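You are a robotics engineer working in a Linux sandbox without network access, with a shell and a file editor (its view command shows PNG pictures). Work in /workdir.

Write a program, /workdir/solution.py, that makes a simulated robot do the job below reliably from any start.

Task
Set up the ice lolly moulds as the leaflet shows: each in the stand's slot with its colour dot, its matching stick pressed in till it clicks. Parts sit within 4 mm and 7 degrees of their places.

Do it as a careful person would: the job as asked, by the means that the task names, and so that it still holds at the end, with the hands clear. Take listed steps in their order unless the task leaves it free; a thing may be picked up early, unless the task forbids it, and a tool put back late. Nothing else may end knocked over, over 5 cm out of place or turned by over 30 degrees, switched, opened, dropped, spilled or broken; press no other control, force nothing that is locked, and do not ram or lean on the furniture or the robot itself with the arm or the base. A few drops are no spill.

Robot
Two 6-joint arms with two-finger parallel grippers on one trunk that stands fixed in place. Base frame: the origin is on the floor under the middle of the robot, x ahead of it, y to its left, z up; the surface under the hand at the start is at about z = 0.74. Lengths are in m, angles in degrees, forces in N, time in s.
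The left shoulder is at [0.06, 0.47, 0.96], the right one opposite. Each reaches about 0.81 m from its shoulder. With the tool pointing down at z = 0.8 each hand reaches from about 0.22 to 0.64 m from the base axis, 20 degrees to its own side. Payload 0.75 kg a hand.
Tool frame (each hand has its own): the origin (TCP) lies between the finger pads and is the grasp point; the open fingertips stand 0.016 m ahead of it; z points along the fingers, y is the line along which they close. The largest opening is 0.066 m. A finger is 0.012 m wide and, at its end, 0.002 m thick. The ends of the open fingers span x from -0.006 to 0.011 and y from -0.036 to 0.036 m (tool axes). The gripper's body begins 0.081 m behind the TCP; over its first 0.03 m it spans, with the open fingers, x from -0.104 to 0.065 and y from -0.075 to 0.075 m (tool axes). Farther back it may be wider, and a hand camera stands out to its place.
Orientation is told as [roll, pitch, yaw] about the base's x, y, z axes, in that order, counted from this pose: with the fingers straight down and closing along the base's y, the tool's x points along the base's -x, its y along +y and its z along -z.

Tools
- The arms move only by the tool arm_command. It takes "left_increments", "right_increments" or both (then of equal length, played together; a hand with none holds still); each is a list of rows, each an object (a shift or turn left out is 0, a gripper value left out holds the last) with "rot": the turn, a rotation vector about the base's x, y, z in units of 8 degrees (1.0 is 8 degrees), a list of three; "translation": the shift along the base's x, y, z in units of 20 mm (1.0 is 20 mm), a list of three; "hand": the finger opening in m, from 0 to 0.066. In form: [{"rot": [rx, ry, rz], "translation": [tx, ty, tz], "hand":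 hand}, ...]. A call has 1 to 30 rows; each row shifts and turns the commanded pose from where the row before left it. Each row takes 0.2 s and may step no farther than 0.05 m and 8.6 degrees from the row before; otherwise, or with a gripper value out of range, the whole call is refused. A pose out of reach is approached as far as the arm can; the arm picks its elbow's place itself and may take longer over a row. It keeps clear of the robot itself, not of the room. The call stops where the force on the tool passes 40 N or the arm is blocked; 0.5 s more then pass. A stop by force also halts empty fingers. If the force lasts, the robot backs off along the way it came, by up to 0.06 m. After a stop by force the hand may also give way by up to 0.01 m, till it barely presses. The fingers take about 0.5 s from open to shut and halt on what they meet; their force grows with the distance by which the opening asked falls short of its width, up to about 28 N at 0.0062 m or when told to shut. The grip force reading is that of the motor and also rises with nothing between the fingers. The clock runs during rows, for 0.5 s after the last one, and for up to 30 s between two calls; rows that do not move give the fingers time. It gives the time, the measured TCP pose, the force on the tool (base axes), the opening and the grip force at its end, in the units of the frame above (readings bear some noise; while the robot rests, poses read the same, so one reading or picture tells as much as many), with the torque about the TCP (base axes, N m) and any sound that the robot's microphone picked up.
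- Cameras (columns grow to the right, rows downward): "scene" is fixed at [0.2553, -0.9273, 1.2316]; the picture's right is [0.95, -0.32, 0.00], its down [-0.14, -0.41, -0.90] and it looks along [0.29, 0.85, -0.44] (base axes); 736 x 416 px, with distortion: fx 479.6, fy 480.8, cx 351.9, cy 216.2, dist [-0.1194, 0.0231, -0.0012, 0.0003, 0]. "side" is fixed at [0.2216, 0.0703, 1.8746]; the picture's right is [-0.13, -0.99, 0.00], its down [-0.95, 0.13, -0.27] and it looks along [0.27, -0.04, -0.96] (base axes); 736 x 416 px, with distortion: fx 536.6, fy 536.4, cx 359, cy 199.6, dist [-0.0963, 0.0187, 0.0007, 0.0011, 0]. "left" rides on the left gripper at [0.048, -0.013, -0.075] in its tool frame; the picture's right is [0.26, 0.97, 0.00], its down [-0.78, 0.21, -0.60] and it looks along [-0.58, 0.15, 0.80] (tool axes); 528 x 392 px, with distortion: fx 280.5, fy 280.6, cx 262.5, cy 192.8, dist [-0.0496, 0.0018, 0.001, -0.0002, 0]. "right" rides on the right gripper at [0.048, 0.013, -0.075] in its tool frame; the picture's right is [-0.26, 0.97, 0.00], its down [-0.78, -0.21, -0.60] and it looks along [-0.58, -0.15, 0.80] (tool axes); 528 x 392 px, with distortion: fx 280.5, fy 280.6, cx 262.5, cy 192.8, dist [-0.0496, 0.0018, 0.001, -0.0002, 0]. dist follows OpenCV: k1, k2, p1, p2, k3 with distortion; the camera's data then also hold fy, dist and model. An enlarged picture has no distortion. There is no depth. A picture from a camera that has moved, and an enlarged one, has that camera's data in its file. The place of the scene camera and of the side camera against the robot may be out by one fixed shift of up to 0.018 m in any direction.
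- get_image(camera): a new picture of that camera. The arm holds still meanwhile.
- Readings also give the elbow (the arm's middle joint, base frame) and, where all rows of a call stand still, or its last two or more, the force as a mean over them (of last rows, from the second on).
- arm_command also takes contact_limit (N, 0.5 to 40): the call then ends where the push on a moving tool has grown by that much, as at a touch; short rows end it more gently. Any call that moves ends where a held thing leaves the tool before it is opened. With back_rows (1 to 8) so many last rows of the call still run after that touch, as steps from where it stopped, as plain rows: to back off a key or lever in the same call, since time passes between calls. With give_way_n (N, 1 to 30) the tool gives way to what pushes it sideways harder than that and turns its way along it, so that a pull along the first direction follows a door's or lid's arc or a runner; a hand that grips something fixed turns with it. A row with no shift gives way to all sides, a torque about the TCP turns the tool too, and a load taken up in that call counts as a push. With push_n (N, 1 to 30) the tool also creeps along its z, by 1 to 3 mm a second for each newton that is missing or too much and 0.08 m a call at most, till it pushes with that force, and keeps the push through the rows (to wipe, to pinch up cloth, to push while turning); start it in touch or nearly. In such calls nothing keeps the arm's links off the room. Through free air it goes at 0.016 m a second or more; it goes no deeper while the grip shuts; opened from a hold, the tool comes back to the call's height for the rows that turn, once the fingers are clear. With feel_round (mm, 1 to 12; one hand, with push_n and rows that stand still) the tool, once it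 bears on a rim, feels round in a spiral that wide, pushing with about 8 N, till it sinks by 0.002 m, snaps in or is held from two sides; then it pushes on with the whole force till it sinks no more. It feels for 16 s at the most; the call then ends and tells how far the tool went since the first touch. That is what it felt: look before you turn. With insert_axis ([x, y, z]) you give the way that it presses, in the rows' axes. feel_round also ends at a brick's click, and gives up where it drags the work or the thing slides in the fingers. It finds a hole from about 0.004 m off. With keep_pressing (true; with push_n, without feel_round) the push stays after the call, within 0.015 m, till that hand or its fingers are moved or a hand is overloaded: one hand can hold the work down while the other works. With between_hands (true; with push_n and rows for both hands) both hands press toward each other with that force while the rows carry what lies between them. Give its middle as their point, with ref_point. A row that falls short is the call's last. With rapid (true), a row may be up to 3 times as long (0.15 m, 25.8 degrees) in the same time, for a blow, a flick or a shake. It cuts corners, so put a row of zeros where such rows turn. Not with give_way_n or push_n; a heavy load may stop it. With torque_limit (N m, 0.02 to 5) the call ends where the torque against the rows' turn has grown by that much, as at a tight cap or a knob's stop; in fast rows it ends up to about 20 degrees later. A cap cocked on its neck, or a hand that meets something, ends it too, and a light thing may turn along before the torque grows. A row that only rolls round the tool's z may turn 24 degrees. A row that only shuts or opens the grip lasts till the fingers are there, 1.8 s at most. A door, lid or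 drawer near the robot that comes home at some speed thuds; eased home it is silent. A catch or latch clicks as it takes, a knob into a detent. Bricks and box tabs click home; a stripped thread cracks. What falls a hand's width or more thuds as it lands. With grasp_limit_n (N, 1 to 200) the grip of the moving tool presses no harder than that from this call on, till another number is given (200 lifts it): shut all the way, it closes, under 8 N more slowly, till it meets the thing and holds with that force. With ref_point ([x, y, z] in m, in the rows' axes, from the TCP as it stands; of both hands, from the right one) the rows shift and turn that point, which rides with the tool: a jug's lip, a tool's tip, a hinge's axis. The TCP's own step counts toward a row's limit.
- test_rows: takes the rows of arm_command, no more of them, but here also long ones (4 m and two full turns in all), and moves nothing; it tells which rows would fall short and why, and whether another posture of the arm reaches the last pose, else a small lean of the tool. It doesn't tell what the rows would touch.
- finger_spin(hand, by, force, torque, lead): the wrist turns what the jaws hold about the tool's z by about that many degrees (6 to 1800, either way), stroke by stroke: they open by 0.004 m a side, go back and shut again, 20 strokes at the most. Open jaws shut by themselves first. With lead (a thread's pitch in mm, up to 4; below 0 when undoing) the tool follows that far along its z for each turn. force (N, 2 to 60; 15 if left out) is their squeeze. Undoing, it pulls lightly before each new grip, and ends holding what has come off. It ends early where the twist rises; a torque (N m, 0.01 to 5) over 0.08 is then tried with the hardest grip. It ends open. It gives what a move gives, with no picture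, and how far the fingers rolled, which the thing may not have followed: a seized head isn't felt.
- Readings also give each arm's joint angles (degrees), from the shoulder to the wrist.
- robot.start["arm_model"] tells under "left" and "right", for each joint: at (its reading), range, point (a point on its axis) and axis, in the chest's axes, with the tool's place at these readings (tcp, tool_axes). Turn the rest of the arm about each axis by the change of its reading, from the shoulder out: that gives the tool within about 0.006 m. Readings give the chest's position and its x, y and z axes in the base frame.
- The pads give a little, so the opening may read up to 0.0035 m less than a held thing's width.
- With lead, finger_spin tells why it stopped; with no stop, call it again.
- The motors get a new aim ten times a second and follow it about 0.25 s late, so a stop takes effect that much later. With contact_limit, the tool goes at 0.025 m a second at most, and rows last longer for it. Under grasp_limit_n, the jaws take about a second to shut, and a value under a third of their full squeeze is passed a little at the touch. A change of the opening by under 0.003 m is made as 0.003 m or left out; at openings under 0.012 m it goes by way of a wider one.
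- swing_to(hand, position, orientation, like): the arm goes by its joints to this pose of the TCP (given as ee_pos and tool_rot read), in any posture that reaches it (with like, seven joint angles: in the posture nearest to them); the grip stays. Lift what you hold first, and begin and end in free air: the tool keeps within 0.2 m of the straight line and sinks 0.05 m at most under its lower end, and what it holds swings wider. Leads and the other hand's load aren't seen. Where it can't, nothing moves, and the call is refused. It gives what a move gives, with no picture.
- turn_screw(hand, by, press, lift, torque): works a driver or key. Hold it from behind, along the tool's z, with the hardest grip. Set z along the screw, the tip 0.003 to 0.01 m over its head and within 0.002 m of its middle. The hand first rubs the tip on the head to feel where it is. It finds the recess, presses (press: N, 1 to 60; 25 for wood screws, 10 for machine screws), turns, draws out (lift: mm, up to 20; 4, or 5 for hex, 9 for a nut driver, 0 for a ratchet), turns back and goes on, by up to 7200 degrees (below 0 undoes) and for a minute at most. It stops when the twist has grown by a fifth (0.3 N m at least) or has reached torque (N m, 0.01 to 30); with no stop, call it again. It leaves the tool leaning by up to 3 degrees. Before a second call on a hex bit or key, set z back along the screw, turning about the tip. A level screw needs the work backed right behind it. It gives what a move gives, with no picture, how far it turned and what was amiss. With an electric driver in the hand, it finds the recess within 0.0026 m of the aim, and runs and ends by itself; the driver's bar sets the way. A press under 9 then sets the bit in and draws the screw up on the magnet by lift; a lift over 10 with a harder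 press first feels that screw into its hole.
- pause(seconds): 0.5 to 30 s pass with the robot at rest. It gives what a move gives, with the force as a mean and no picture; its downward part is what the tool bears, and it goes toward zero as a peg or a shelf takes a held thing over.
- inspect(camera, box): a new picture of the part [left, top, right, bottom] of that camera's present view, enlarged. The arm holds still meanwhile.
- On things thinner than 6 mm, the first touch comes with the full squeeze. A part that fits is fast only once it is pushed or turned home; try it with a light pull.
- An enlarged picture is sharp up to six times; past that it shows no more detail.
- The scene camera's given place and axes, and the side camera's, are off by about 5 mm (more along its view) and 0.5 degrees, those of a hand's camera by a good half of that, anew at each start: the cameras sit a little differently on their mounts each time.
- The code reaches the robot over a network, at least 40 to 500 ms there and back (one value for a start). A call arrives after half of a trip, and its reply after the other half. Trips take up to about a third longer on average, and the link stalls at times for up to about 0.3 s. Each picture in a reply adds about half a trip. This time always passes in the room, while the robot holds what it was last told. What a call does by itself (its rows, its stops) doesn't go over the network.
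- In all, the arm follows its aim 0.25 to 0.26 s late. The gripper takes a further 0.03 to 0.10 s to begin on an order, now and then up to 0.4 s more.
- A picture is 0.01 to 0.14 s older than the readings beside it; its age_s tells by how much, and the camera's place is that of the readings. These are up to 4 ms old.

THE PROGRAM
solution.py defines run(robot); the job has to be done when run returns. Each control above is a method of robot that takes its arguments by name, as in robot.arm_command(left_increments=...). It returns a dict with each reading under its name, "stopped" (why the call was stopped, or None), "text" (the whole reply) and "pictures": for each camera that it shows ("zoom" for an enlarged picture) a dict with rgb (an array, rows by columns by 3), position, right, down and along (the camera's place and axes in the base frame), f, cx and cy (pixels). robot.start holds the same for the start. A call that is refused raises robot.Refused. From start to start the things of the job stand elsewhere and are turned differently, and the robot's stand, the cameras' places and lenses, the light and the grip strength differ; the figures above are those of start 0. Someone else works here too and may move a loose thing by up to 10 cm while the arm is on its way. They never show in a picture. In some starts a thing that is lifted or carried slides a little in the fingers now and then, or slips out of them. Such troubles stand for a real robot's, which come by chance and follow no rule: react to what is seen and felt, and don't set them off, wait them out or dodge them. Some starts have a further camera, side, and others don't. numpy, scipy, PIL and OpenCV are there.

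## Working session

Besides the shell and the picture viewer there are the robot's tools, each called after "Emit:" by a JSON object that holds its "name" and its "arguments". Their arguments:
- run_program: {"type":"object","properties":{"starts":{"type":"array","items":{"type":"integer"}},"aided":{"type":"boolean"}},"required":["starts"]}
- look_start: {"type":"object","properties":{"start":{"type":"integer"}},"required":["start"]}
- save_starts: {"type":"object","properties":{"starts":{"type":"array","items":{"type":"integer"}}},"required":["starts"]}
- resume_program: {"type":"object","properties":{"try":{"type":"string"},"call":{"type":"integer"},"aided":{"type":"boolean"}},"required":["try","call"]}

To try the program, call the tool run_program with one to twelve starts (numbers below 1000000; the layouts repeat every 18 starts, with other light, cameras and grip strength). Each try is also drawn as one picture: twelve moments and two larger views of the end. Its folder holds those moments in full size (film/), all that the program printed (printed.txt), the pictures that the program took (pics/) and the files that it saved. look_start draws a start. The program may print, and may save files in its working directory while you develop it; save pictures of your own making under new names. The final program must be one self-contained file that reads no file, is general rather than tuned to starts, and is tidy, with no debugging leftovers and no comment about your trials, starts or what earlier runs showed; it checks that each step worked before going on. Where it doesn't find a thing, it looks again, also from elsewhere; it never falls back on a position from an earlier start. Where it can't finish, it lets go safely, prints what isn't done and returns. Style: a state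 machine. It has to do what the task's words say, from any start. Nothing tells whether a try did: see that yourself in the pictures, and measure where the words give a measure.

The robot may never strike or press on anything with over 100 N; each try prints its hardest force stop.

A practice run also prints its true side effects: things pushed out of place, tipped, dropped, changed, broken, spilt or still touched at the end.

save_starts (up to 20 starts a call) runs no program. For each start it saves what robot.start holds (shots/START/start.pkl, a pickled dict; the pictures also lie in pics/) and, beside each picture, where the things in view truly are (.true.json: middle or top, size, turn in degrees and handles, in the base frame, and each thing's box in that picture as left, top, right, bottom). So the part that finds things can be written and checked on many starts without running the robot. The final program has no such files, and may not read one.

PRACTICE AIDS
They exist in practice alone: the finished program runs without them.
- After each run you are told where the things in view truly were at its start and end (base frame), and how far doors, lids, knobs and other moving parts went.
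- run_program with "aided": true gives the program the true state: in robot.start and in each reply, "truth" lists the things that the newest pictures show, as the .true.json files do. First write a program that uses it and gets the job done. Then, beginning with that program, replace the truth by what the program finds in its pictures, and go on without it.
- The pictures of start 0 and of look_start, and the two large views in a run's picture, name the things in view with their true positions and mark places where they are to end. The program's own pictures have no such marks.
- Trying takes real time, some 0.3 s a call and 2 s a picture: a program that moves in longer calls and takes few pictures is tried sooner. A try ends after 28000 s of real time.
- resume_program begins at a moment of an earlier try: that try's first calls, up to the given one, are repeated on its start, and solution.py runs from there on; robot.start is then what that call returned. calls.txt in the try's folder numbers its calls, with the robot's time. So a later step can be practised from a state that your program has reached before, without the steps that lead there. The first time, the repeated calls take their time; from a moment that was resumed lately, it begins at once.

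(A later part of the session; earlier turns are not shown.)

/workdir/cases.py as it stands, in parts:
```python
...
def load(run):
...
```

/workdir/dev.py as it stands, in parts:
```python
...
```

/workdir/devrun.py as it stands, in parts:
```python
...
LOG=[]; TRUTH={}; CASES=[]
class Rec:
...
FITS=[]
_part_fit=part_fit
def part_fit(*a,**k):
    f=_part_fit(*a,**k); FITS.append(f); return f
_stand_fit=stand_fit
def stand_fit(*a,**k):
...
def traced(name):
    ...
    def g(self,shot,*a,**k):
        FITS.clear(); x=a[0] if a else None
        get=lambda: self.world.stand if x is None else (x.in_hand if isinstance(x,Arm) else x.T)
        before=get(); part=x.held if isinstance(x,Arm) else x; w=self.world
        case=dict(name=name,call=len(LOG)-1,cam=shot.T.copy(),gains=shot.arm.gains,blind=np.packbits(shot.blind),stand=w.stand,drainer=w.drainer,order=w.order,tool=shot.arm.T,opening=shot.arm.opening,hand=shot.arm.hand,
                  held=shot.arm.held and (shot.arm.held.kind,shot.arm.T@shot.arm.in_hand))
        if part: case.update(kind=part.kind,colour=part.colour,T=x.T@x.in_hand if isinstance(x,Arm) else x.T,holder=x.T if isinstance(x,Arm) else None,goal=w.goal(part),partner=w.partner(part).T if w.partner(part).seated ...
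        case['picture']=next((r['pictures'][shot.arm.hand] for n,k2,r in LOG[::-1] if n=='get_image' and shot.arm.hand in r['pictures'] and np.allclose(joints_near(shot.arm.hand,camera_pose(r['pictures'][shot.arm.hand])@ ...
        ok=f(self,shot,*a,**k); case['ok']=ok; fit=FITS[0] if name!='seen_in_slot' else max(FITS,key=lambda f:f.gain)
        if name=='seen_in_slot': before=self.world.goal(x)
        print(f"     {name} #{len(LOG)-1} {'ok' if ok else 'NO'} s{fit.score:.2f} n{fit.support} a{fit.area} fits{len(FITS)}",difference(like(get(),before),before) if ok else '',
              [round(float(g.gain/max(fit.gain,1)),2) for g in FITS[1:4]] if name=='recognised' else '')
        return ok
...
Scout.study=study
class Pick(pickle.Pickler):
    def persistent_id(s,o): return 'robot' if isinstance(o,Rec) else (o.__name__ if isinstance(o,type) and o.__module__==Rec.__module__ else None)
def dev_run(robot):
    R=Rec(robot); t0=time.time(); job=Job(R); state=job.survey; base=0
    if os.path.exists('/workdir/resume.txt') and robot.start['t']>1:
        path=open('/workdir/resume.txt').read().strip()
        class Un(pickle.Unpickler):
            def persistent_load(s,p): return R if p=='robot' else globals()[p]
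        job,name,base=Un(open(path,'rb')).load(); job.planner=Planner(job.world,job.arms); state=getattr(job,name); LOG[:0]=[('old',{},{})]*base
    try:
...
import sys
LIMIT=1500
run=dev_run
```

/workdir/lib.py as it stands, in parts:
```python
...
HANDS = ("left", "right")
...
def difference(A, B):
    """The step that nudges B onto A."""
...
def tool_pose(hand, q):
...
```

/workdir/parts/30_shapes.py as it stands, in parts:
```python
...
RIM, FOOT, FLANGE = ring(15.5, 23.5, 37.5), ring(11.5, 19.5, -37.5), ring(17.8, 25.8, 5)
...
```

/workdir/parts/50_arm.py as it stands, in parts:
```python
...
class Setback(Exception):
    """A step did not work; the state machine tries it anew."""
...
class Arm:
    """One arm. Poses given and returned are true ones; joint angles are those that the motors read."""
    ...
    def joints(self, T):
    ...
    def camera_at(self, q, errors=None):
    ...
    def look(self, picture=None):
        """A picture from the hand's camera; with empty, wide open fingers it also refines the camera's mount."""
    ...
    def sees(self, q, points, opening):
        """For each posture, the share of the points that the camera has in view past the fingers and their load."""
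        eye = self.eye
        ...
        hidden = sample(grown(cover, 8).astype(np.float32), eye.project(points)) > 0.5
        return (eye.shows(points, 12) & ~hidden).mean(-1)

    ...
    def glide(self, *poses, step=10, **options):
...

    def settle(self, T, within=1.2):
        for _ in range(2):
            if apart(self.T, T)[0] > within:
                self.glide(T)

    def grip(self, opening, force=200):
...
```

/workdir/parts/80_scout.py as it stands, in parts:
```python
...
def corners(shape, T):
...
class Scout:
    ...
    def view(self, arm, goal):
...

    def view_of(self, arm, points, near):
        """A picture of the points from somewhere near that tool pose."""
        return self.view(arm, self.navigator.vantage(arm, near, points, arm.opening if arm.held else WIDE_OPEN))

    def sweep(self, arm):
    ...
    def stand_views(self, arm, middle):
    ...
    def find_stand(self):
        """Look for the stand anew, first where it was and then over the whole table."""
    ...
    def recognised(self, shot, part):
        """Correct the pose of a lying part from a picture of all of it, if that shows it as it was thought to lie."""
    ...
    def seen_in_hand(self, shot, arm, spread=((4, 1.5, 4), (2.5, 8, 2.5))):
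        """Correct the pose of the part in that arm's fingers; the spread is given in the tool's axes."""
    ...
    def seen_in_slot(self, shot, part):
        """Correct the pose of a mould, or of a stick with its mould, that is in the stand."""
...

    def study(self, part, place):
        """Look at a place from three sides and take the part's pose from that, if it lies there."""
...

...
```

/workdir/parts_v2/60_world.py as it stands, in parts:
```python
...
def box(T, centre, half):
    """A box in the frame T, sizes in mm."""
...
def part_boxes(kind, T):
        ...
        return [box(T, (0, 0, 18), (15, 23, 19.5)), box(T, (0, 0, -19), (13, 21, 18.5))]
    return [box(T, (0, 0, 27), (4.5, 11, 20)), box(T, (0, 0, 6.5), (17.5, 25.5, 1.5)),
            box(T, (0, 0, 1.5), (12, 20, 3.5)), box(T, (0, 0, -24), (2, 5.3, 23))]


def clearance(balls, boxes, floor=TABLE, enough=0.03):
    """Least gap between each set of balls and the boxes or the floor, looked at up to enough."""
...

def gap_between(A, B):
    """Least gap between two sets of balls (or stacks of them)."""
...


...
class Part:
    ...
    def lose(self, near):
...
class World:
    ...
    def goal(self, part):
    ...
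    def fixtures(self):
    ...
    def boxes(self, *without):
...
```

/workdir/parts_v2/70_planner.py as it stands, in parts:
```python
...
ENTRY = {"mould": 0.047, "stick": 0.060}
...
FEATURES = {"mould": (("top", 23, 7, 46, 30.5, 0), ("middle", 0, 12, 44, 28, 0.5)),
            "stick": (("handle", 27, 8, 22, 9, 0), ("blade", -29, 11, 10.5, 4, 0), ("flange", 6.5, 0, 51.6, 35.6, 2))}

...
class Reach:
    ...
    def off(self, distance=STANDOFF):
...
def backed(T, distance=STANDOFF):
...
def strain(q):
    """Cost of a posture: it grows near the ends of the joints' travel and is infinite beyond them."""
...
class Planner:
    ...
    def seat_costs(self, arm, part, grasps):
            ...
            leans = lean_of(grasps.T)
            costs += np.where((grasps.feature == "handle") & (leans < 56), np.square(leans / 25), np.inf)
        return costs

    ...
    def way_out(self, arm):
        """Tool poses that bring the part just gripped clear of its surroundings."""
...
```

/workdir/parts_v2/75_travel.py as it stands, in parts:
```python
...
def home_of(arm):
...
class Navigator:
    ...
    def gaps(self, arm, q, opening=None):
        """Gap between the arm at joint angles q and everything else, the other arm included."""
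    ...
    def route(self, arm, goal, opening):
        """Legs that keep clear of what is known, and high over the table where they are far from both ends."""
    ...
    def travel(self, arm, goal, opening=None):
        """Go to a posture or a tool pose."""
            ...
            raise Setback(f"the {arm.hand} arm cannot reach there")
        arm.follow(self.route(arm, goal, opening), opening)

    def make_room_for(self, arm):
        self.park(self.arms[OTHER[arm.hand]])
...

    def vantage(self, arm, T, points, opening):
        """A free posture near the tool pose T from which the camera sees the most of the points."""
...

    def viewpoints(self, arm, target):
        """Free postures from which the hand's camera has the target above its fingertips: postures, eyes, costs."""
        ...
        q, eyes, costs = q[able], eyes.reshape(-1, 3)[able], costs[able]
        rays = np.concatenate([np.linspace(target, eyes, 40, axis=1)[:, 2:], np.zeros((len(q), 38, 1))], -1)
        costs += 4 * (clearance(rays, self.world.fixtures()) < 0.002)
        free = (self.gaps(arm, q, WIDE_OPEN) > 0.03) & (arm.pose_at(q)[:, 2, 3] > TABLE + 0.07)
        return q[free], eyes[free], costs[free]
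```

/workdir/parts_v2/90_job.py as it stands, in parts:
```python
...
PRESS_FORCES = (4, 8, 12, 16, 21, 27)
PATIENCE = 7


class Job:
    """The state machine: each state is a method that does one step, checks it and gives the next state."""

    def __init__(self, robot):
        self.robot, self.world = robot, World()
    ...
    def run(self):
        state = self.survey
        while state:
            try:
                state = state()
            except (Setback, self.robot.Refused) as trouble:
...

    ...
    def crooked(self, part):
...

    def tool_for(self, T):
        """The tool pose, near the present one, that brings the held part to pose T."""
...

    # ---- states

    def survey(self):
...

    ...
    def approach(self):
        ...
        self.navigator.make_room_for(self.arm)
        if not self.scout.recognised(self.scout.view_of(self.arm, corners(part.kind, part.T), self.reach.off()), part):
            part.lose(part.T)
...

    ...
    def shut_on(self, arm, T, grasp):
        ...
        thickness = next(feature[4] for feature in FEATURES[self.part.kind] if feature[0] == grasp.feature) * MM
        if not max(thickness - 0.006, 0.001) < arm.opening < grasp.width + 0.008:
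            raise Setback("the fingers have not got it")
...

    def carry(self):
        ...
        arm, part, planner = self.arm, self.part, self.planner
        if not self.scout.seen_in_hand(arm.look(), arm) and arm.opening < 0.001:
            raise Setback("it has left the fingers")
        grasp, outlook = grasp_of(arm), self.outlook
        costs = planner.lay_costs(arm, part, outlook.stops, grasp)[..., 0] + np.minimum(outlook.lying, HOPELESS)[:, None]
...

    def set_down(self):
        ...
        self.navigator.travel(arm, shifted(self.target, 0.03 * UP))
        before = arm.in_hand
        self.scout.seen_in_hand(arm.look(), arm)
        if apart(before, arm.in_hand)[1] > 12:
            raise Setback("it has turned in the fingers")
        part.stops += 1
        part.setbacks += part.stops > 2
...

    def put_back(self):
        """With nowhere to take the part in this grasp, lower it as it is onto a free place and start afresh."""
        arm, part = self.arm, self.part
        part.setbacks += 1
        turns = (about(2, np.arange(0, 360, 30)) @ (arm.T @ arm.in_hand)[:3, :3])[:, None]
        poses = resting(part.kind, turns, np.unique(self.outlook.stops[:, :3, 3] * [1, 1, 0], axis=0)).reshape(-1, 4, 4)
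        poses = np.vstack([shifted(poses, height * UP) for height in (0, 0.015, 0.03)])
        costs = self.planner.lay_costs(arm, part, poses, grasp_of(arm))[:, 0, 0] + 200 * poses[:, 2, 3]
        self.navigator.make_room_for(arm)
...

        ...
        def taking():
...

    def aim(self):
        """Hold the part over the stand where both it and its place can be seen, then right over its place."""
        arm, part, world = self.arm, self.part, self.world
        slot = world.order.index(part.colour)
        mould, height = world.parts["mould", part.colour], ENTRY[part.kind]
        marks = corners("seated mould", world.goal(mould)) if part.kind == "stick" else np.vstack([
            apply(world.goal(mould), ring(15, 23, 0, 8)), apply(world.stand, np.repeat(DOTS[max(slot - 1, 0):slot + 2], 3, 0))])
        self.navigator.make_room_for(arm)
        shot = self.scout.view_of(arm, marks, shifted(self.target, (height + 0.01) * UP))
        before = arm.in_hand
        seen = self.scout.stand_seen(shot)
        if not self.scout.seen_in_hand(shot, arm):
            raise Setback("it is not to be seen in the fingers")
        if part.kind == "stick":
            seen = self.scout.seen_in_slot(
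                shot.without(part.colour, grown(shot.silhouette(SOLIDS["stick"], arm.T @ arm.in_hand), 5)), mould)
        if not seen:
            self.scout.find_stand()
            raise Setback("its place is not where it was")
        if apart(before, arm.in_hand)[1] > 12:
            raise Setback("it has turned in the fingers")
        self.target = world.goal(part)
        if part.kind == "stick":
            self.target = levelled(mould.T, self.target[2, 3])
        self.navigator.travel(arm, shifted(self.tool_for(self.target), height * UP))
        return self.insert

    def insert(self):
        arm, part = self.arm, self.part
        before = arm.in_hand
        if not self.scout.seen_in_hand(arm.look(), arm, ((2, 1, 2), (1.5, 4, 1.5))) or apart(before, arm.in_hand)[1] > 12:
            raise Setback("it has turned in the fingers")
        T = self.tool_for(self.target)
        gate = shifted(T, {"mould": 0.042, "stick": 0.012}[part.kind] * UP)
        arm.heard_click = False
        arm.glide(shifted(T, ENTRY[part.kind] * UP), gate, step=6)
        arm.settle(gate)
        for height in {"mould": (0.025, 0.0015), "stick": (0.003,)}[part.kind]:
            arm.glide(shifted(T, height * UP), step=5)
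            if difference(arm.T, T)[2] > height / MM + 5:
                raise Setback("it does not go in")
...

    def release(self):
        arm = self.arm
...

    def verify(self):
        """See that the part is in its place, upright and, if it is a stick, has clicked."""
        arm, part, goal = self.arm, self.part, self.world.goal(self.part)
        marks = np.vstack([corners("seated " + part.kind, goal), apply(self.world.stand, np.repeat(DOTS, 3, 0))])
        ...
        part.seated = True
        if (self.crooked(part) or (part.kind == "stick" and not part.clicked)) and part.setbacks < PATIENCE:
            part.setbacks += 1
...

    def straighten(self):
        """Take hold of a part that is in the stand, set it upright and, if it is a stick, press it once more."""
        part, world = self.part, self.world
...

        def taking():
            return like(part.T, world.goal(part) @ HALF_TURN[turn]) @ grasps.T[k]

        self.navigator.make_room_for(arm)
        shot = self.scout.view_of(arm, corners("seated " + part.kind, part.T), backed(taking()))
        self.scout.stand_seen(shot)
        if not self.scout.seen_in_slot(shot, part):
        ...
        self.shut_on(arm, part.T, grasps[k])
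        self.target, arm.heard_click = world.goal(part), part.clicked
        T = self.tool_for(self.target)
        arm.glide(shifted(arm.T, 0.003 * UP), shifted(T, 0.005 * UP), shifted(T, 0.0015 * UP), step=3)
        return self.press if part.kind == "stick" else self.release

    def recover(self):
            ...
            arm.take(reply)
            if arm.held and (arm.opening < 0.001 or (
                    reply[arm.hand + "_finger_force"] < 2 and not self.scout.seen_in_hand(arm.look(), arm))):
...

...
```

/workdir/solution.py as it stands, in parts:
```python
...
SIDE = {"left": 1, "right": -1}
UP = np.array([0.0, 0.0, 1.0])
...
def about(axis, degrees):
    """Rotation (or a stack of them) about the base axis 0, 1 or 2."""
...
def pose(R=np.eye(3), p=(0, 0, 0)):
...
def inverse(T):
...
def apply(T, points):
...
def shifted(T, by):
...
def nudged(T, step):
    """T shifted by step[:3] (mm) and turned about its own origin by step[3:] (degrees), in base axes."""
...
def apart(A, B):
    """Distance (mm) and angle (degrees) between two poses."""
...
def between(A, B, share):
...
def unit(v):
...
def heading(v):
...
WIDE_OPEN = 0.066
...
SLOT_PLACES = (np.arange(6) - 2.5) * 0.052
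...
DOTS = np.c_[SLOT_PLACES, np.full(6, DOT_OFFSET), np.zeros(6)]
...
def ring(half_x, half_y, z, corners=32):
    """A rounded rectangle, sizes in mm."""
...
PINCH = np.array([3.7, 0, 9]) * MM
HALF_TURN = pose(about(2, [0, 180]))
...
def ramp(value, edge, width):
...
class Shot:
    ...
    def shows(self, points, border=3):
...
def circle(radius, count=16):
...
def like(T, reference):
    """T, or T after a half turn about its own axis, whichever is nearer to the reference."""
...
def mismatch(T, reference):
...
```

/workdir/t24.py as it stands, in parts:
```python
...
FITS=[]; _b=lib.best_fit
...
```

```bash
cd /workdir && cat > t25.py <<'EOF'
from dev import *
np.set_printoptions(precision=2)
R=pickle.load(open('track.pkl','rb')); LOG=pickle.load(open('runs/021_start0/log.pkl','rb'))
print([(i,k['hand'][0]) for i,(n,k,r) in enumerate(LOG) if n=='swing_to'])
for h in HANDS:
    rs=[r for r in R if r['hand']==h and r['st'][0]=='travel']
    for k in range(0,len(rs),8):
        D=np.array([difference(tool_pose(h,r['q']),tool_pose(h,r['legs'][-1][-1])) for r in rs[k:k+8]])
        print(h[0],rs[k]['call'],np.median(D,0),'sd',D.std(0).round(1))
for i,(n,k,r) in enumerate(LOG):
    if n=='swing_to' and i<200: print(i,k,r['text'][:700])
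EOF
python t25.py
```

```text
[(1, 'r'), (3, 'l'), (64, 'l')]
l 4 [-0.8  -0.2  -0.78  0.07 -0.01  0.  ] sd [0.5 0.7 1.2 0.1 0.2 0.1]
l 20 [ 0.82 -0.44  0.44  0.01 -0.05 -0.12] sd [1.2 1.  1.3 0.2 0.2 0.1]
l 70 [-1.45  0.47 -0.4  -0.01 -0.02  0.05] sd [1.7 0.8 1.1 0.1 0.2 0.1]
l 108 [-0.36  0.16 -1.51  0.05  0.06  0.17] sd [1.2 1.6 0.9 0.1 0.2 0.1]
l 159 [ 1.69  1.08 -0.82 -0.1   0.12 -0.03] sd [1.5 1.4 1.  0.2 0.2 0.1]
l 194 [ 0.96  0.91 -2.32  0.08  0.05  0.04] sd [1.3 1.4 1.5 0.1 0.2 0.1]
l 240 [ 0.7   0.48 -2.3   0.09  0.13  0.08] sd [0.8 0.9 1.5 0.1 0.2 0.1]
l 276 [ 0.18 -0.62 -1.9  -0.02  0.11  0.11] sd [1.1 0.7 1.5 0.1 0.1 0.1]
l 307 [ 0.22  0.11 -1.29 -0.08 -0.01 -0.  ] sd [1.3 1.8 1.2 0.2 0.1 0.1]
l 337 [ 0.41  0.3  -1.65  0.1  -0.    0.09] sd [1.  0.8 1.4 0.1 0.2 0.1]
l 401 [ 0.36 -1.14 -2.22  0.04  0.09 -0.05] sd [1.2 1.6 1.6 0.1 0.2 0.1]
l 456 [ 0.03  0.18 -1.7   0.13  0.18  0.18] sd [1.1 0.7 0.7 0.1 0.2 0.2]
l 478 [ 1.8  -0.76 -1.76  0.11  0.16  0.12] sd [1.1 0.9 0.8 0.1 0.2 0.1]
l 596 [ 1.61  0.26 -0.96  0.14  0.07  0.09] sd [0.9 1.1 0.6 0.2 0.2 0.2]
l 640 [ 1.14  0.55 -0.45  0.22 -0.06  0.13] sd [1.2 1.5 1.2 0.3 0.3 0.1]
l 702 [ 1.65 -1.08 -2.37  0.04  0.17  0.22] sd [0.8 1.3 0.8 0.2 0.1 0.1]
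r 2 [-0.15 -0.25 -0.9  -0.02  0.04 -0.  ] sd [0.9 1.4 1.3 0.1 0.2 0.2]
r 35 [-1.13  0.46 -1.98 -0.02  0.17 -0.15] sd [1.2 0.9 1.6 0.2 0.2 0.2]
r 97 [-0.92  0.89 -3.37 -0.23  0.37 -0.1 ] sd [0.7 0.6 0.7 0.3 0.1 0.3]
r 121 [-2.09  1.24 -3.47 -0.19  0.31 -0.06] sd [0.5 0.5 0.7 0.3 0.2 0.3]
r 145 [-0.96  0.81 -3.05 -0.21  0.42 -0.18] sd [0.7 1.1 0.6 0.3 0.3 0.2]
r 269 [-1.86  1.27 -3.42  0.45  0.1   0.23] sd [0.7 1.  0.7 0.2 0.4 0.2]
r 299 [-1.7   1.04 -3.4  -0.39  0.33 -0.07] sd [1.5 0.9 1.6 0.3 0.3 0.2]
r 371 [-2.45  0.87 -3.88 -0.33  0.45 -0.06] sd [0.9 1.1 0.8 0.3 0.2 0.2]
r 433 [-2.66  1.14 -3.62 -0.45 -0.02 -0.08] sd [1.  0.5 0.7 0.2 0.3 0.1]
r 461 [-2.59  1.34 -3.05 -0.44  0.05 -0.08] sd [1.  1.4 1.5 0.2 0.2 0.1]
r 501 [-2.76  1.21 -2.69 -0.22  0.11 -0.08] sd [0.5 0.7 1.5 0.6 0.2 0.2]
r 544 [-2.77  0.95 -3.43 -0.4   0.19 -0.11] sd [1.5 0.9 1.  0.2 0.4 0.1]
r 652 [-1.92  2.24 -3.89 -0.33  0.18 -0.04] sd [0.8 0.6 1.8 0.3 0.4 0.2]
r 703 [-2.44  1.17 -3.71 -0.34  0.59 -0.11] sd [0.5 0.8 1.4 0.3 0.3 0.2]
r 754 [-3.43  1.25 -1.87 -0.11  0.7   0.04] sd [0.7 0.9 0.7 0.1 0.1 0.2]
1 {'hand': 'right', 'position': [0.3286934083537776, -0.1311151237527118, 1.0381883969163086], 'orientation': [0.6938805058221224, -0.5847819107771512, 0.09839118414256931], 'like': [51.60185423426181, 13.694836528344927, 0.0, 76.19109712811795, -0.025730662828181202, 89.2070044431875, 51.5000744278766]} t: 0.9
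left_ee_pos: [0.3851, 0.1617, 0.9664]
left_tool_rot: [0.3, 0.5, -0.1]
left_contact_force: [-1.2, 1.6, -1.7]
left_moment: [-0.13, -0.11, 0.04]
left_opening: 0.0661
left_finger_force: 0.1
left_joint angles: [43.4, 19.4, 0.0, 81.6, 0.1, 79.6, 43.3]
left_elbow: [0.1731, 0.3628, 1.2229]
right_ee_pos: [0.3289, -0.1307, 1.0273]
right_tool_rot: [-0.5, 0.4, 0.1]
right_contact_force: [1.8, 0.9, 0.4]
right_moment: [-0.04, 0.0, 0.0]
right_opening: 0.0661
right_finger_force: 0.0
right_joint angles: [51.6, 15.0, 0.0, 76.4, 0.0, 89.2, 51.4]
right_elbow: [0.1439, -0.364, 1.2341]
chest position: [0.0, -0.0001, 0.9599]
chest axes: [[1.0, 0.0, 0.0], [0.0, 1.0, 0.0], [0.0, 0.0, 1.0]]
3 {'hand': 'left', 'position': [0.3859600366969426, 0.1610941246775887, 0.9780515959387983], 'orientation': [-0.7864759279599617, -0.6852002866799554, -0.10227027298007352], 'like': [43.415788114239504, 17.947292076760203, 0.0, 81.49090557723048, 0.10397876665489912, 79.52376269688511, 43.29083497832666]} t: 4.7
left_ee_pos: [0.3852, 0.1617, 0.9666]
left_tool_rot: [0.4, 0.4, -0.1]
left_contact_force: [2.1, -1.8, 0.3]
left_moment: [0.04, 0.09, -0.02]
left_opening: 0.0661
left_finger_force: 0.1
left_joint angles: [43.4, 19.4, 0.0, 81.6, 0.0, 79.7, 43.3]
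left_elbow: [0.1731, 0.3628, 1.2229]
right_ee_pos: [0.3297, -0.3977, 1.0469]
right_tool_rot: [0.0, -19.9, 19.9]
right_contact_force: [4.9, 1.6, 2.2]
right_moment: [-0.02, 0.19, 0.0]
right_opening: 0.0661
right_finger_force: 0.2
right_joint angles: [13.4, -27.9, 0.0, 121.3, 2.4, 66.9, -7.0]
right_elbow: [-0.025, -0.4901, 1.253]
chest position: [0.0, -0.0001, 0.9599]
chest axes: [[1.0, 0.0, 0.0], [0.0, 1.0, 0.0], [0.0, 0.0, 1.0]]
64 {'hand': 'left', 'position': [0.36373263465767214, 0.2362116366174922, 0.8091036445834503], 'orientation': [-4.06946861571833, 39.79136044247859, 81.07294078331], 'like': [18.846670071002723, 21.849821758558893, 0.0, 125.98533704477342, 67.47278494644428, 41.878030799786075, 45.087987677903435]} t: 140.1
left_ee_pos: [0.3589, 0.2381, 0.801]
left_tool_rot: [-2.4, 39.4, 82.0]
left_contact_force: [1.2, 0.9, -0.3]
left_moment: [-0.09, 0.1, -0.09]
left_opening: 0.0
left_finger_force: 0.0
left_joint angles: [18.8, 23.0, 0.0, 126.1, 67.2, 41.8, 45.2]
left_elbow: [0.223, 0.4141, 1.2131]
right_ee_pos: [0.3232, -0.3994, 1.0486]
right_tool_rot: [0.6, -18.8, 21.7]
right_contact_force: [-0.7, -0.2, -0.7]
right_moment: [-0.05, -0.01, 0.06]
right_opening: 0.0661
right_finger_force: 0.1
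right_joint angles: [12.3, -28.4, 0.0, 121.2, 3.9, 68.9, -10.3]
right_elbow: [-0.028, -0.489, 1.252]
chest position: [0.0, -0.0001, 0.9599]
chest axes: [[1.0, 0.0, 0.0], [0.0, 1.0, 0.0], [0.0, 0.0, 1.0]]
```

```bash
cd /workdir && python - <<'EOF'
s=open('parts/50_arm.py').read()
s=s.replace('''    def settle(self, T, within=1.2):
        for _ in range(2):
            if apart(self.T, T)[0] > within:
                self.glide(T)
''','''    def trim(self, q, share):
        """The arm was sent to q through free air: allow from now on for that share of what it has missed by."""
        miss = difference(tool_pose(self.hand, self.q), tool_pose(self.hand, q))
        self.command = nudged(self.command, share * np.clip(miss, [-3] * 3 + [-1] * 3, [3] * 3 + [1] * 3))

    def settle(self, T, within=0.8):
        for _ in range(3):
            if apart(self.T, T)[0] > within:
                self.trim(self.joints(T), 0.7)
                self.glide(T)
''')
s=s.replace('''        """For each posture, the share of the points that the camera has in view past the fingers and their load."""''','''        """For each posture, which of the points the camera has in view past the fingers and their load."""''')
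s=s.replace("return (eye.shows(points, 12) & ~hidden).mean(-1)","return eye.shows(points, 12) & ~hidden")
open('parts/50_arm.py','w').write(s)

s=open('parts/60_world.py').read()
s=s.replace('''def gap_between(''','''def blocked(eyes, points, boxes):
    """[eye, point]: whether one of the boxes is in between. What is right round the point does not count."""
    hit = np.zeros((len(eyes), len(points)), bool)
    for T, half in boxes:
        start, end = apply(inverse(T), eyes)[:, None], apply(inverse(T), points)
        shares = [(sign * half - start) / (end - start + 1e-12) for sign in (1, -1)]
        hit |= np.maximum(np.minimum(*shares).max(-1), 0) < np.minimum(np.maximum(*shares).min(-1), 0.96)
    return hit


def gap_between(''')
s=s.replace('''    return [box(T, (0, 0, 27), (4.5, 11, 20)), box(T, (0, 0, 6.5), (17.5, 25.5, 1.5)),''','''    return [box(T, (0, 0, 27), (4.5, 11, 20)), box(T, (0, 0, 7), (17.5, 25.5, 2)),''')
open('parts/60_world.py','w').write(s)

s=open('parts/75_travel.py').read()
s=s.replace('''        arm.follow(self.route(arm, goal, opening), opening)
''','''        arm.follow(self.route(arm, goal, opening), opening)
        arm.trim(goal, 0.4)
''')
a=s.index("    def vantage("); b=s.index("    def viewpoints(")
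s=s[:a]+'''    def vantage(self, arm, T, points, opening, part):
        """A free posture near the tool pose T from which the camera looks down on the most of the points."""
        across = np.arange(-0.06, 0.061, 0.02)
        offsets = np.array(list(itertools.product(across, across, (0, 0.025, 0.05))))
        turns = np.array([(0, 0), (0, 20), (0, -20), (0, 40), (0, -40), (20, 0), (-20, 0)])
        tools = T @ pose(about(0, turns[:, 0]) @ about(1, turns[:, 1]))
        q = arm.joints(shifted(tools[:, None], offsets))
        costs = 0.05 * strain(q) + 2.5 * np.linalg.norm(offsets, axis=1) + 0.005 * np.abs(turns).sum(1)[:, None]
        q, costs = q[np.isfinite(costs)], costs[np.isfinite(costs)]
        if not len(q):
            raise Setback(f"the {arm.hand} arm cannot reach there")
        eyes = arm.camera_at(q)[:, :3, 3]
        clear = arm.sees(q, points, opening) & ~blocked(eyes, points, self.world.boxes(part, arm.held))
        merit = (clear * ramp(unit(eyes[:, None] - points)[..., 2], 0.35, 0.7)).mean(1) - costs
        return q[np.argmax(merit + 100 * np.minimum(self.gaps(arm, q, opening), 0.012))]

'''+s[b:]
s=s.replace('''        rays = np.concatenate([np.linspace(target, eyes, 40, axis=1)[:, 2:], np.zeros((len(q), 38, 1))], -1)
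        costs += 4 * (clearance(rays, self.world.fixtures()) < 0.002)
''','''        costs += 4 * blocked(eyes, target + circle(0.015, 4), self.world.fixtures()).mean(1)
''')
open('parts/75_travel.py','w').write(s)

s=open('parts/70_planner.py').read()
s=s.replace('''(("handle", 27, 8, 22, 9, 0), ("blade", -29, 11, 10.5, 4, 0), ("flange", 6.5, 0, 51.6, 35.6, 2))''','''(("handle", 27, 8, 22, 10, 0), ("blade", -29, 11, 10.5, 3, 0), ("flange", 7, 0, 51.6, 35.6, 2))''')
s=s.replace('''(leans < 56), np.square(leans / 25), np.inf)''','''(leans < 59), np.square(leans / 25), np.inf)''')
open('parts/70_planner.py','w').write(s)

s=open('parts/80_scout.py').read()
s=s.replace('''    def view_of(self, arm, points, near):
        """A picture of the points from somewhere near that tool pose."""
        return self.view(arm, self.navigator.vantage(arm, near, points, arm.opening if arm.held else WIDE_OPEN))
''','''    def view_of(self, arm, part, points, near):
        """A picture of these points of the part, and round it, from somewhere near that tool pose."""
        return self.view(arm, self.navigator.vantage(arm, near, points, arm.opening if arm.held else WIDE_OPEN, part))
''')
s=s.replace('''    def study(self''','''    def confirm(self, part):
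        """Find the stand anew with a free hand and see whether the part is in its place there."""
        self.find_stand()
        place = self.world.goal(part)[:3, 3]
        arm = min((arm for arm in self.arms.values() if not arm.held), key=lambda arm: -SIDE[arm.hand] * place[1])
        if not any([self.seen_in_slot(shot, part) for shot in self.stand_views(arm, place)]):
            part.lose(self.world.goal(part))
            raise Setback(f"the {part} is not in its place")

    def study(self''')
open('parts/80_scout.py','w').write(s)

s=open('parts/90_job.py').read()
s=s.replace('''PATIENCE = 7
''','''PATIENCE = 7
# Heights over its place at which a part is about to enter, and at which it has.
GATE = {"mould": 0.042, "stick": 0.012}
INSIDE = {"mould": 0.030, "stick": 0.0015}
# Sideways steps with which a part is tried again where it lands on the edge.
HOPS = np.vstack([np.zeros(3), circle(0.002, 4), circle(0.0035, 8)[1::2]])
''')
s=s.replace("self.scout.view_of(self.arm, corners(part.kind, part.T), self.reach.off())","self.scout.view_of(self.arm, part, corners(part.kind, part.T), self.reach.off())")
s=s.replace('''        if not self.scout.recognised(self.scout.view_of(self.arm, part, corners(part.kind, part.T), self.reach.off()), part):
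''','''        shot = self.scout.view_of(self.arm, part, corners(part.kind, part.T), self.reach.off())
        if not self.scout.recognised(shot, part):
''')
s=s.replace('''        if not self.scout.seen_in_hand(arm.look(), arm) and arm.opening < 0.001:
            raise Setback("it has left the fingers")
''','''        if not self.scout.seen_in_hand(arm.look(), arm):
            if arm.opening < 0.0005:
                raise Setback("it has left the fingers")
            if not self.scout.seen_in_hand(self.scout.view(arm, home_of(arm)), arm):
                return self.put_back
''')
a=s.index("    def aim(self)"); b=s.index("    def release(self)")
s=s[:a]+'''    def aim(self):
        """Hold the part over the stand where both it and its place can be seen, then right over its place."""
        arm, part, world = self.arm, self.part, self.world
        mould, height = world.parts["mould", part.colour], ENTRY[part.kind]
        self.navigator.make_room_for(arm)
        shot = self.scout.view_of(arm, mould, self.marks(mould), shifted(self.target, (height + 0.01) * UP))
        stand_seen = self.scout.stand_seen(shot)
        self.check_grip(shot)
        if part is mould and not stand_seen:
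            self.scout.find_stand()
        elif part is not mould and not self.scout.seen_in_slot(shot, mould):
            self.scout.confirm(mould)
        self.target = world.goal(part)
        if part is not mould:
            rim = apply(mould.T, RIM).mean(0)
            self.target = pose(about(2, heading(mould.T[:, 0])), rim - FLANGE.mean(0))
        self.navigator.make_room_for(arm)
        self.navigator.travel(arm, shifted(self.tool_for(self.target), height * UP))
        return self.insert

    def insert(self):
        """Lower the part into its place. Where it lands on the edge, lift it and try a little to the side."""
        arm, kind = self.arm, self.part.kind
        self.check_grip(arm.look())
        arm.heard_click, aimed = False, self.target
        arm.glide(shifted(self.tool_for(aimed), ENTRY[kind] * UP))
        for hop in HOPS:
            self.target = shifted(aimed, hop)
            T = self.tool_for(self.target)
            arm.glide(shifted(T, GATE[kind] * UP), step=6)
            arm.settle(shifted(T, GATE[kind] * UP))
            arm.glide(shifted(T, INSIDE[kind] * UP), step=4)
            if arm.heard_click or arm.T[2, 3] < T[2, 3] + INSIDE[kind] + 0.004:
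                return self.press if kind == "stick" else self.lower
            arm.glide(shifted(T, GATE[kind] * UP))
            self.check_grip(arm.look())
        raise Setback("it does not go in")

    def lower(self):
        T = self.tool_for(self.target)
        self.arm.glide(shifted(T, 0.001 * UP), step=6)
        if self.arm.T[2, 3] > T[2, 3] + 0.007:
            raise Setback("it does not go down")
        return self.release

    def press(self):
        """Press the stick down harder and harder until it clicks."""
        arm, T = self.arm, self.tool_for(self.target)
        for force in PRESS_FORCES:
            if not arm.heard_click:
                try:
                    arm.press(T, force)
                except Stopped:
                    break
        self.part.clicked |= arm.heard_click
        return self.release

'''+s[b:]
s=s.replace('''    # ---- states
''','''    def check_grip(self, shot):
        before = self.arm.in_hand
        if not self.scout.seen_in_hand(shot, self.arm) or mismatch(before, self.arm.in_hand)[1] > 12:
            raise Setback("it has shifted in the fingers")

    def marks(self, part):
        """Points that a picture should show to tell where the part's place in the stand is."""
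        world, slot = self.world, self.world.order.index(part.colour)
        dots = apply(world.stand, DOTS[max(slot - 1, 0):slot + 2])
        if part.seated:
            return np.vstack([corners("seated " + part.kind, world.goal(part)), dots])
        return np.vstack([apply(world.goal(part), ring(15, 23, 0, 8)), dots, dots, dots])

    # ---- states
''')
s=s.replace('''        before = arm.in_hand
        self.scout.seen_in_hand(arm.look(), arm)
        if apart(before, arm.in_hand)[1] > 12:
            raise Setback("it has turned in the fingers")
        part.stops += 1''','''        self.check_grip(arm.look())
        part.stops += 1''')
a=s.index("        arm, part, goal = self.arm, self.part, self.world.goal(self.part)"); b=s.index("        if (self.crooked(part) or (part.kind")
s=s[:a]+'''        arm, part = self.arm, self.part
        part.seated = True
        shot = self.scout.view_of(arm, part, self.marks(part), shifted(arm.T, 0.02 * UP))
        if not (self.scout.stand_seen(shot) and self.scout.seen_in_slot(shot, part)):
            self.scout.confirm(part)
'''+s[b:]
s=s.replace('''            return like(part.T, world.goal(part) @ HALF_TURN[turn]) @ grasps.T[k]
''','''            upright, pinch = world.goal(part) @ HALF_TURN[turn], apply(grasps.T[k], PINCH[None])
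            return shifted(upright @ grasps.T[k], (apply(like(part.T, upright), pinch) - apply(upright, pinch))[0])
''')
s=s.replace('''        shot = self.scout.view_of(arm, corners("seated " + part.kind, part.T), backed(taking()))
''','''        shot = self.scout.view_of(arm, part, self.marks(part), backed(taking()))
''')
s=s.replace('''        arm.glide(shifted(arm.T, 0.003 * UP), shifted(T, 0.005 * UP), shifted(T, 0.0015 * UP), step=3)
        return self.press if part.kind == "stick" else self.release
''','''        if part.kind == "stick" and not part.clicked:
            arm.glide(*self.planner.way_out(arm))
            part.seated = False
            return self.carry
        arm.glide(shifted(arm.T, 0.003 * UP), shifted(T, 0.005 * UP), step=3)
        arm.settle(shifted(T, 0.005 * UP))
        return self.lower
''').replace("        self.target, arm.heard_click = world.goal(part), part.clicked\n","        self.target = world.goal(part)\n")
s=s.replace('''set it upright and, if it is a stick, press it once more."""''','''set it upright; a stick that has not clicked is put in anew."""''')
s=s.replace("max(thickness - 0.006, 0.001)","max(thickness - 0.006, 0.0005)").replace("arm.opening < 0.001 or (","arm.opening < 0.0005 or (")
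open('parts/90_job.py','w').write(s)

s=open('devrun.py').read()
s=s.replace('''FITS=[]
_part_fit=part_fit
def part_fit(*a,**k):
    f=_part_fit(*a,**k); FITS.append(f); return f''','''FITS=[]
_best_fit=best_fit
def best_fit(*a,**k):
    f=_best_fit(*a,**k); FITS.append(f); return f''')
s=s.replace("fit=FITS[0] if name!='seen_in_slot' else max(FITS,key=lambda f:f.gain)","fit=FITS[0]").replace("n{fit.support} a{fit.area}","n{fit.support} L{fit.length:.0f}").replace("for g in FITS[1:4]]","for g in FITS[1:2]]")
s=s.replace("LIMIT=1500","LIMIT=2400")
s=s.replace("class Pick(",'''def rel(arm):
    p=arm.held; t=TRUTH.get(f'{p.colour} lolly {p.kind}'); st=TRUTH.get('lolly stand')
    if not t or not st: return ''
    if p.kind=='stick': m=TRUTH[f'{p.colour} lolly mould']; g=np.array(m['centre'])+[0,0,.0325]; mt=m['tilt']
    else: g=apply(pose(about(2,st['yaw']),np.array(st['centre'])+[0,0,.022]),np.array([[SLOT_PLACES[JOB.world.order.index(p.colour)],0,0]]))[0]; mt=0
    return f"true rel {(np.array(t['centre'])-g)*1e3} tilt {t['tilt']:.0f}/{mt:.0f} est rel {difference(arm.T@arm.in_hand,JOB.target)[:3]} F{arm.reply[arm.hand+'_contact_force']}"
_follow=Arm.follow
def follow(self,legs,*a,**k):
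    _follow(self,legs,*a,**k); who=[f.name for f in traceback.extract_stack()[-5:-1]]
    if self.held and {'insert','press','lower'}&set(who): print('       ',len(LOG)-1,who[-2],rel(self))
Arm.follow=follow
class Pick(''')
s=s.replace("    R=Rec(robot); t0","    global JOB\n    R=Rec(robot); t0").replace("    try:\n        while state:","    JOB=job\n    try:\n        while state:")
open('devrun.py','w').write(s)
EOF
python build.py devrun.py && python -m pyflakes solution.py 2>/dev/null | head; python t24.py 021b | tail -3
```

```text
('seen_in_hand', 'stick') 43 mean [  0.1  -0.7   0.5   0.   94.4 162.3] sd [ 1.4  0.8  0.8  0.8  4.4 41.6]
('seen_in_slot', 'stick') 3 mean [  2.6  -0.4  -2.7  -1.4  92.4 195.7] sd [ 1.8  1.6  1.2  1.7  1.4 11.1]
24.292593717575073
```

Emit:
{"name": "run_program", "arguments": {"starts": [0], "aided": true}}

```text
start 0: the program ran to its end; ended at 1117 s after 597 calls; force stops 0; side effects: none; picture: runs/022_start0/film.png
truly, at the start (base frame, m): lolly stand middle [0.493, -0.052, 0.762], turned -91.0 degrees; red lolly mould middle [0.463, 0.357, 0.785], turned -90.0 degrees; orange lolly mould middle [0.474, 0.241, 0.785], turned -135.0 degrees; yellow lolly mould middle [0.549, 0.421, 0.777], turned -172.0 degrees; green lolly mould middle [0.701, 0.262, 0.754], turned 180.0 degrees; blue lolly mould middle [0.29, 0.108, 0.777], turned 174.0 degrees; purple lolly mould middle [0.565, 0.305, 0.785], turned 1.0 degrees; red lolly stick middle [0.398, -0.21, 0.76], turned -54.0 degrees; orange lolly stick middle [0.679, -0.333, 0.759], turned 162.0 degrees; yellow lolly stick middle [0.44, -0.354, 0.768], turned 1.0 degrees; green lolly stick middle [0.681, -0.425, 0.759], turned -148.0 degrees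; blue lolly stick middle [0.398, -0.445, 0.759], turned 22.0 degrees; purple lolly stick middle [0.58, -0.202, 0.76], turned 37.0 degrees; square white board middle [0.545, 0.25, 0.744], turned -90.0 degrees; grey drainer middle [0.539, -0.353, 0.771], turned -91.0 degrees
truly, at the end (base frame, m): lolly stand middle [0.492, -0.052, 0.762], turned -91.0 degrees; red lolly mould middle [0.493, 0.026, 0.784], turned -91.0 degrees; orange lolly mould middle [0.491, -0.181, 0.784], turned -90.0 degrees; yellow lolly mould middle [0.492, -0.077, 0.784], turned 89.0 degrees; green lolly mould middle [0.493, 0.078, 0.784], turned 89.0 degrees; blue lolly mould middle [0.492, -0.026, 0.784], turned -90.0 degrees; purple lolly mould middle [0.491, -0.129, 0.784], turned -91.0 degrees; red lolly stick middle [0.493, 0.026, 0.817], turned 90.0 degrees; orange lolly stick middle [0.491, -0.181, 0.817], turned 91.0 degrees; yellow lolly stick middle [0.492, -0.077, 0.817], turned -91.0 degrees; green lolly stick middle [0.493, 0.078, 0.817], turned -91.0 degrees; blue lolly stick middle [0.492, -0.026, 0.817], turned -91.0 degrees; purple lolly stick middle [0.491, -0.129, 0.817], turned -91.0 degrees; grey drainer middle [0.539, -0.353, 0.771], turned -91.0 degrees; white cake box right side middle [0.368, 0.599, 0.741], turned to -0.0 degrees (shut 90.0, open 0.0); white cake box right front ear middle [0.261, 0.599, 0.741], turned to -0.0 degrees (shut 90.0, open 0.0)
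truly, parts that move: white cake box right lid wing turns from 90 (shut) to 0 (open) degrees: 0 at the start, 0 to 0 on the way, 0 at the end; white cake box right back ear turns from 90 (shut) to 0 (open) degrees: 0 at the start, 0 to 0 on the way, 0 at the end; white cake box right side turns from 90 (shut) to 0 (open) degrees: -0 at the start, -0 to -0 on the way, -0 at the end; white cake box right front ear turns from 90 (shut) to 0 (open) degrees: -0 at the start, -0 to -0 on the way, -0 at the end
    seen_in_slot #589 ok s0.90 n89 L200 fits1 [ 1.4 -1.3 -0.8  0.6  2.  -0.9] 
     stand_seen #589 ok s0.00 n67 L0 fits1 [ 0.2 -0.5 -0.4 -0.2 -0.2 -0. ] 
     seen_in_slot #589 ok s0.93 n63 L194 fits1 [ 0.7  0.  -0.1  0.9  0.6 -0.1] 
     stand_seen #589 ok s0.00 n111 L0 fits1 [-0.3  0.5  0.4  0.1  0.   0.1] 
     seen_in_slot #589 ok s0.89 n90 L193 fits1 [ 2.1 -0.7  0.3 -0.   4.1  0.3] 
     stand_seen #589 ok s0.00 n63 L0 fits1 [ 0.   0.  -0.   0.1  0.1 -0. ] 
     seen_in_slot #589 ok s0.91 n85 L197 fits1 [-0.1 -0.9  0.4 -0.3 -0.3  0.2] 
     stand_seen #589 ok s0.00 n67 L0 fits1 [ 0.2 -0.5 -0.4 -0.2 -0.2 -0. ] 
     seen_in_slot #589 ok s0.87 n84 L187 fits1 [ 0.3  0.3 -0.3  0.3 -0.8 -1. ] 
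     stand_seen #589 ok s0.00 n111 L0 fits1 [-0.3  0.5  0.4  0.1  0.   0.1] 
     seen_in_slot #589 ok s0.89 n86 L196 fits1 [ 1.9 -0.8 -1.   0.7  2.1 -0.5] 
     stand_seen #589 ok s0.00 n63 L0 fits1 [ 0.1  0.  -0.   0.1  0.1 -0. ] 
     seen_in_slot #589 ok s0.88 n68 L196 fits1 [-0.5 -0.9  0.2 -0.7 -0.3 -0.2] 
     stand_seen #596 ok s0.00 n57 L0 fits1 [ 0.2 -0.2 -0.5 -0.1 -0.1 -0.1] 
     seen_in_slot #596 ok s0.96 n79 L205 fits1 [ 0.5  0.1  0.2 -0.8  1.4 -1.2] 
     stand_seen #596 ok s0.00 n100 L0 fits1 [-0.3  0.   0.4  0.2 -0.   0.2] 
     seen_in_slot #596 ok s0.90 n76 L198 fits1 [ 1.8  0.8 -0.4 -1.3  2.5 -1.7] 
     stand_seen #596 ok s0.00 n65 L0 fits1 [ 0.1 -0.5 -0.  -0.1  0.1 -0.2] 
     seen_in_slot #596 ok s0.93 n61 L197 fits1 [ 1.7  1.6 -0.2 -1.8  2.1 -1.3] 
     stand_seen #596 ok s0.00 n57 L0 fits1 [ 0.2  0.5 -0.3 -0.  -0.1 -0. ] 
     seen_in_slot #596 ok s0.92 n85 L196 fits1 [ 0.2 -0.1 -0.4 -0.4 -0.5  0.5] 
     stand_seen #596 ok s0.00 n100 L0 fits1 [-0.3  0.   0.4  0.2  0.   0.2] 
     seen_in_slot #596 ok s0.89 n82 L196 fits1 [ 1.   0.5 -0.3 -0.8  2.1 -0.4] 
     stand_seen #596 ok s0.00 n65 L0 fits1 [ 0.1 -0.5 -0.  -0.1  0.1 -0.2] 
     seen_in_slot #596 ok s0.91 n69 L196 fits1 [ 1.6  1.7 -0.9 -1.3  2.1 -0.7] 
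     stand_seen #596 ok s0.00 n57 L0 fits1 [ 0.2  0.5 -0.4 -0.  -0.1 -0. ] 
     seen_in_slot #596 ok s0.96 n77 L197 fits1 [ 0.5 -0.5  0.2 -0.7  0.5  0.8] 
     stand_seen #596 ok s0.00 n100 L0 fits1 [-0.3  0.   0.4  0.2  0.   0.2] 
     seen_in_slot #596 ok s0.95 n80 L177 fits1 [ 1.2  0.1 -0.2  0.5  1.9  0.7] 
     stand_seen #596 ok s0.00 n65 L0 fits1 [ 0.1 -0.5 -0.  -0.1  0.1 -0.2] 
     seen_in_slot #596 ok s0.88 n93 L201 fits1 [ 0.5  0.6 -0.1 -0.3 -0.2  0.8] 
[596 946s] finish
[597 948s] report
All six moulds and sticks are in place.
```

```bash
cd /workdir; ls; wc -l parts/*.py devrun.py; ls runs | tail -5; wc runs/022_start0/printed.txt
```

```text
__pycache__
all13.sh
build.py
calib.pkl
cases.py
close.py
dev.py
devrun.py
exp1.py
exp2.py
exp3.py
exp4.py
exp5.py
exp6.py
exp7.py
exp8.py
exp9.py
exp_head.py
exp_log.py
lib.py
mont.py
o1.txt
o13.txt
o2.txt
parts
parts_old
parts_v2
pics
pm.py
pv.py
replay.py
replay2.py
rough.pkl
runs
shots
show.py
solution.py
src
start0
t1.py
t10.py
t11.py
t12.py
t13.py
t14.py
t15.py
t16.py
t17.py
t18.py
t19.py
t2.py
t20.py
t21.py
t22.py
t23.py
t24.py
t25.py
t3.py
t4.py
t5.py
t6.py
t7.py
t8.py
t9.py
tile.py
track.pkl
worlds
    18 parts/00_head.py
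    82 parts/10_geometry.py
    90 parts/20_arm_model.py
    63 parts/30_shapes.py
   402 parts/40_vision.py
   210 parts/50_arm.py
   188 parts/60_world.py
   242 parts/65_finding.py
   283 parts/70_planner.py
   116 parts/75_travel.py
   206 parts/80_scout.py
   397 parts/90_job.py
    92 devrun.py
  2389 total
019_start0
020_start0
021_start0
021b_start0
022_start0
  442  7215 38573 runs/022_start0/printed.txt
```

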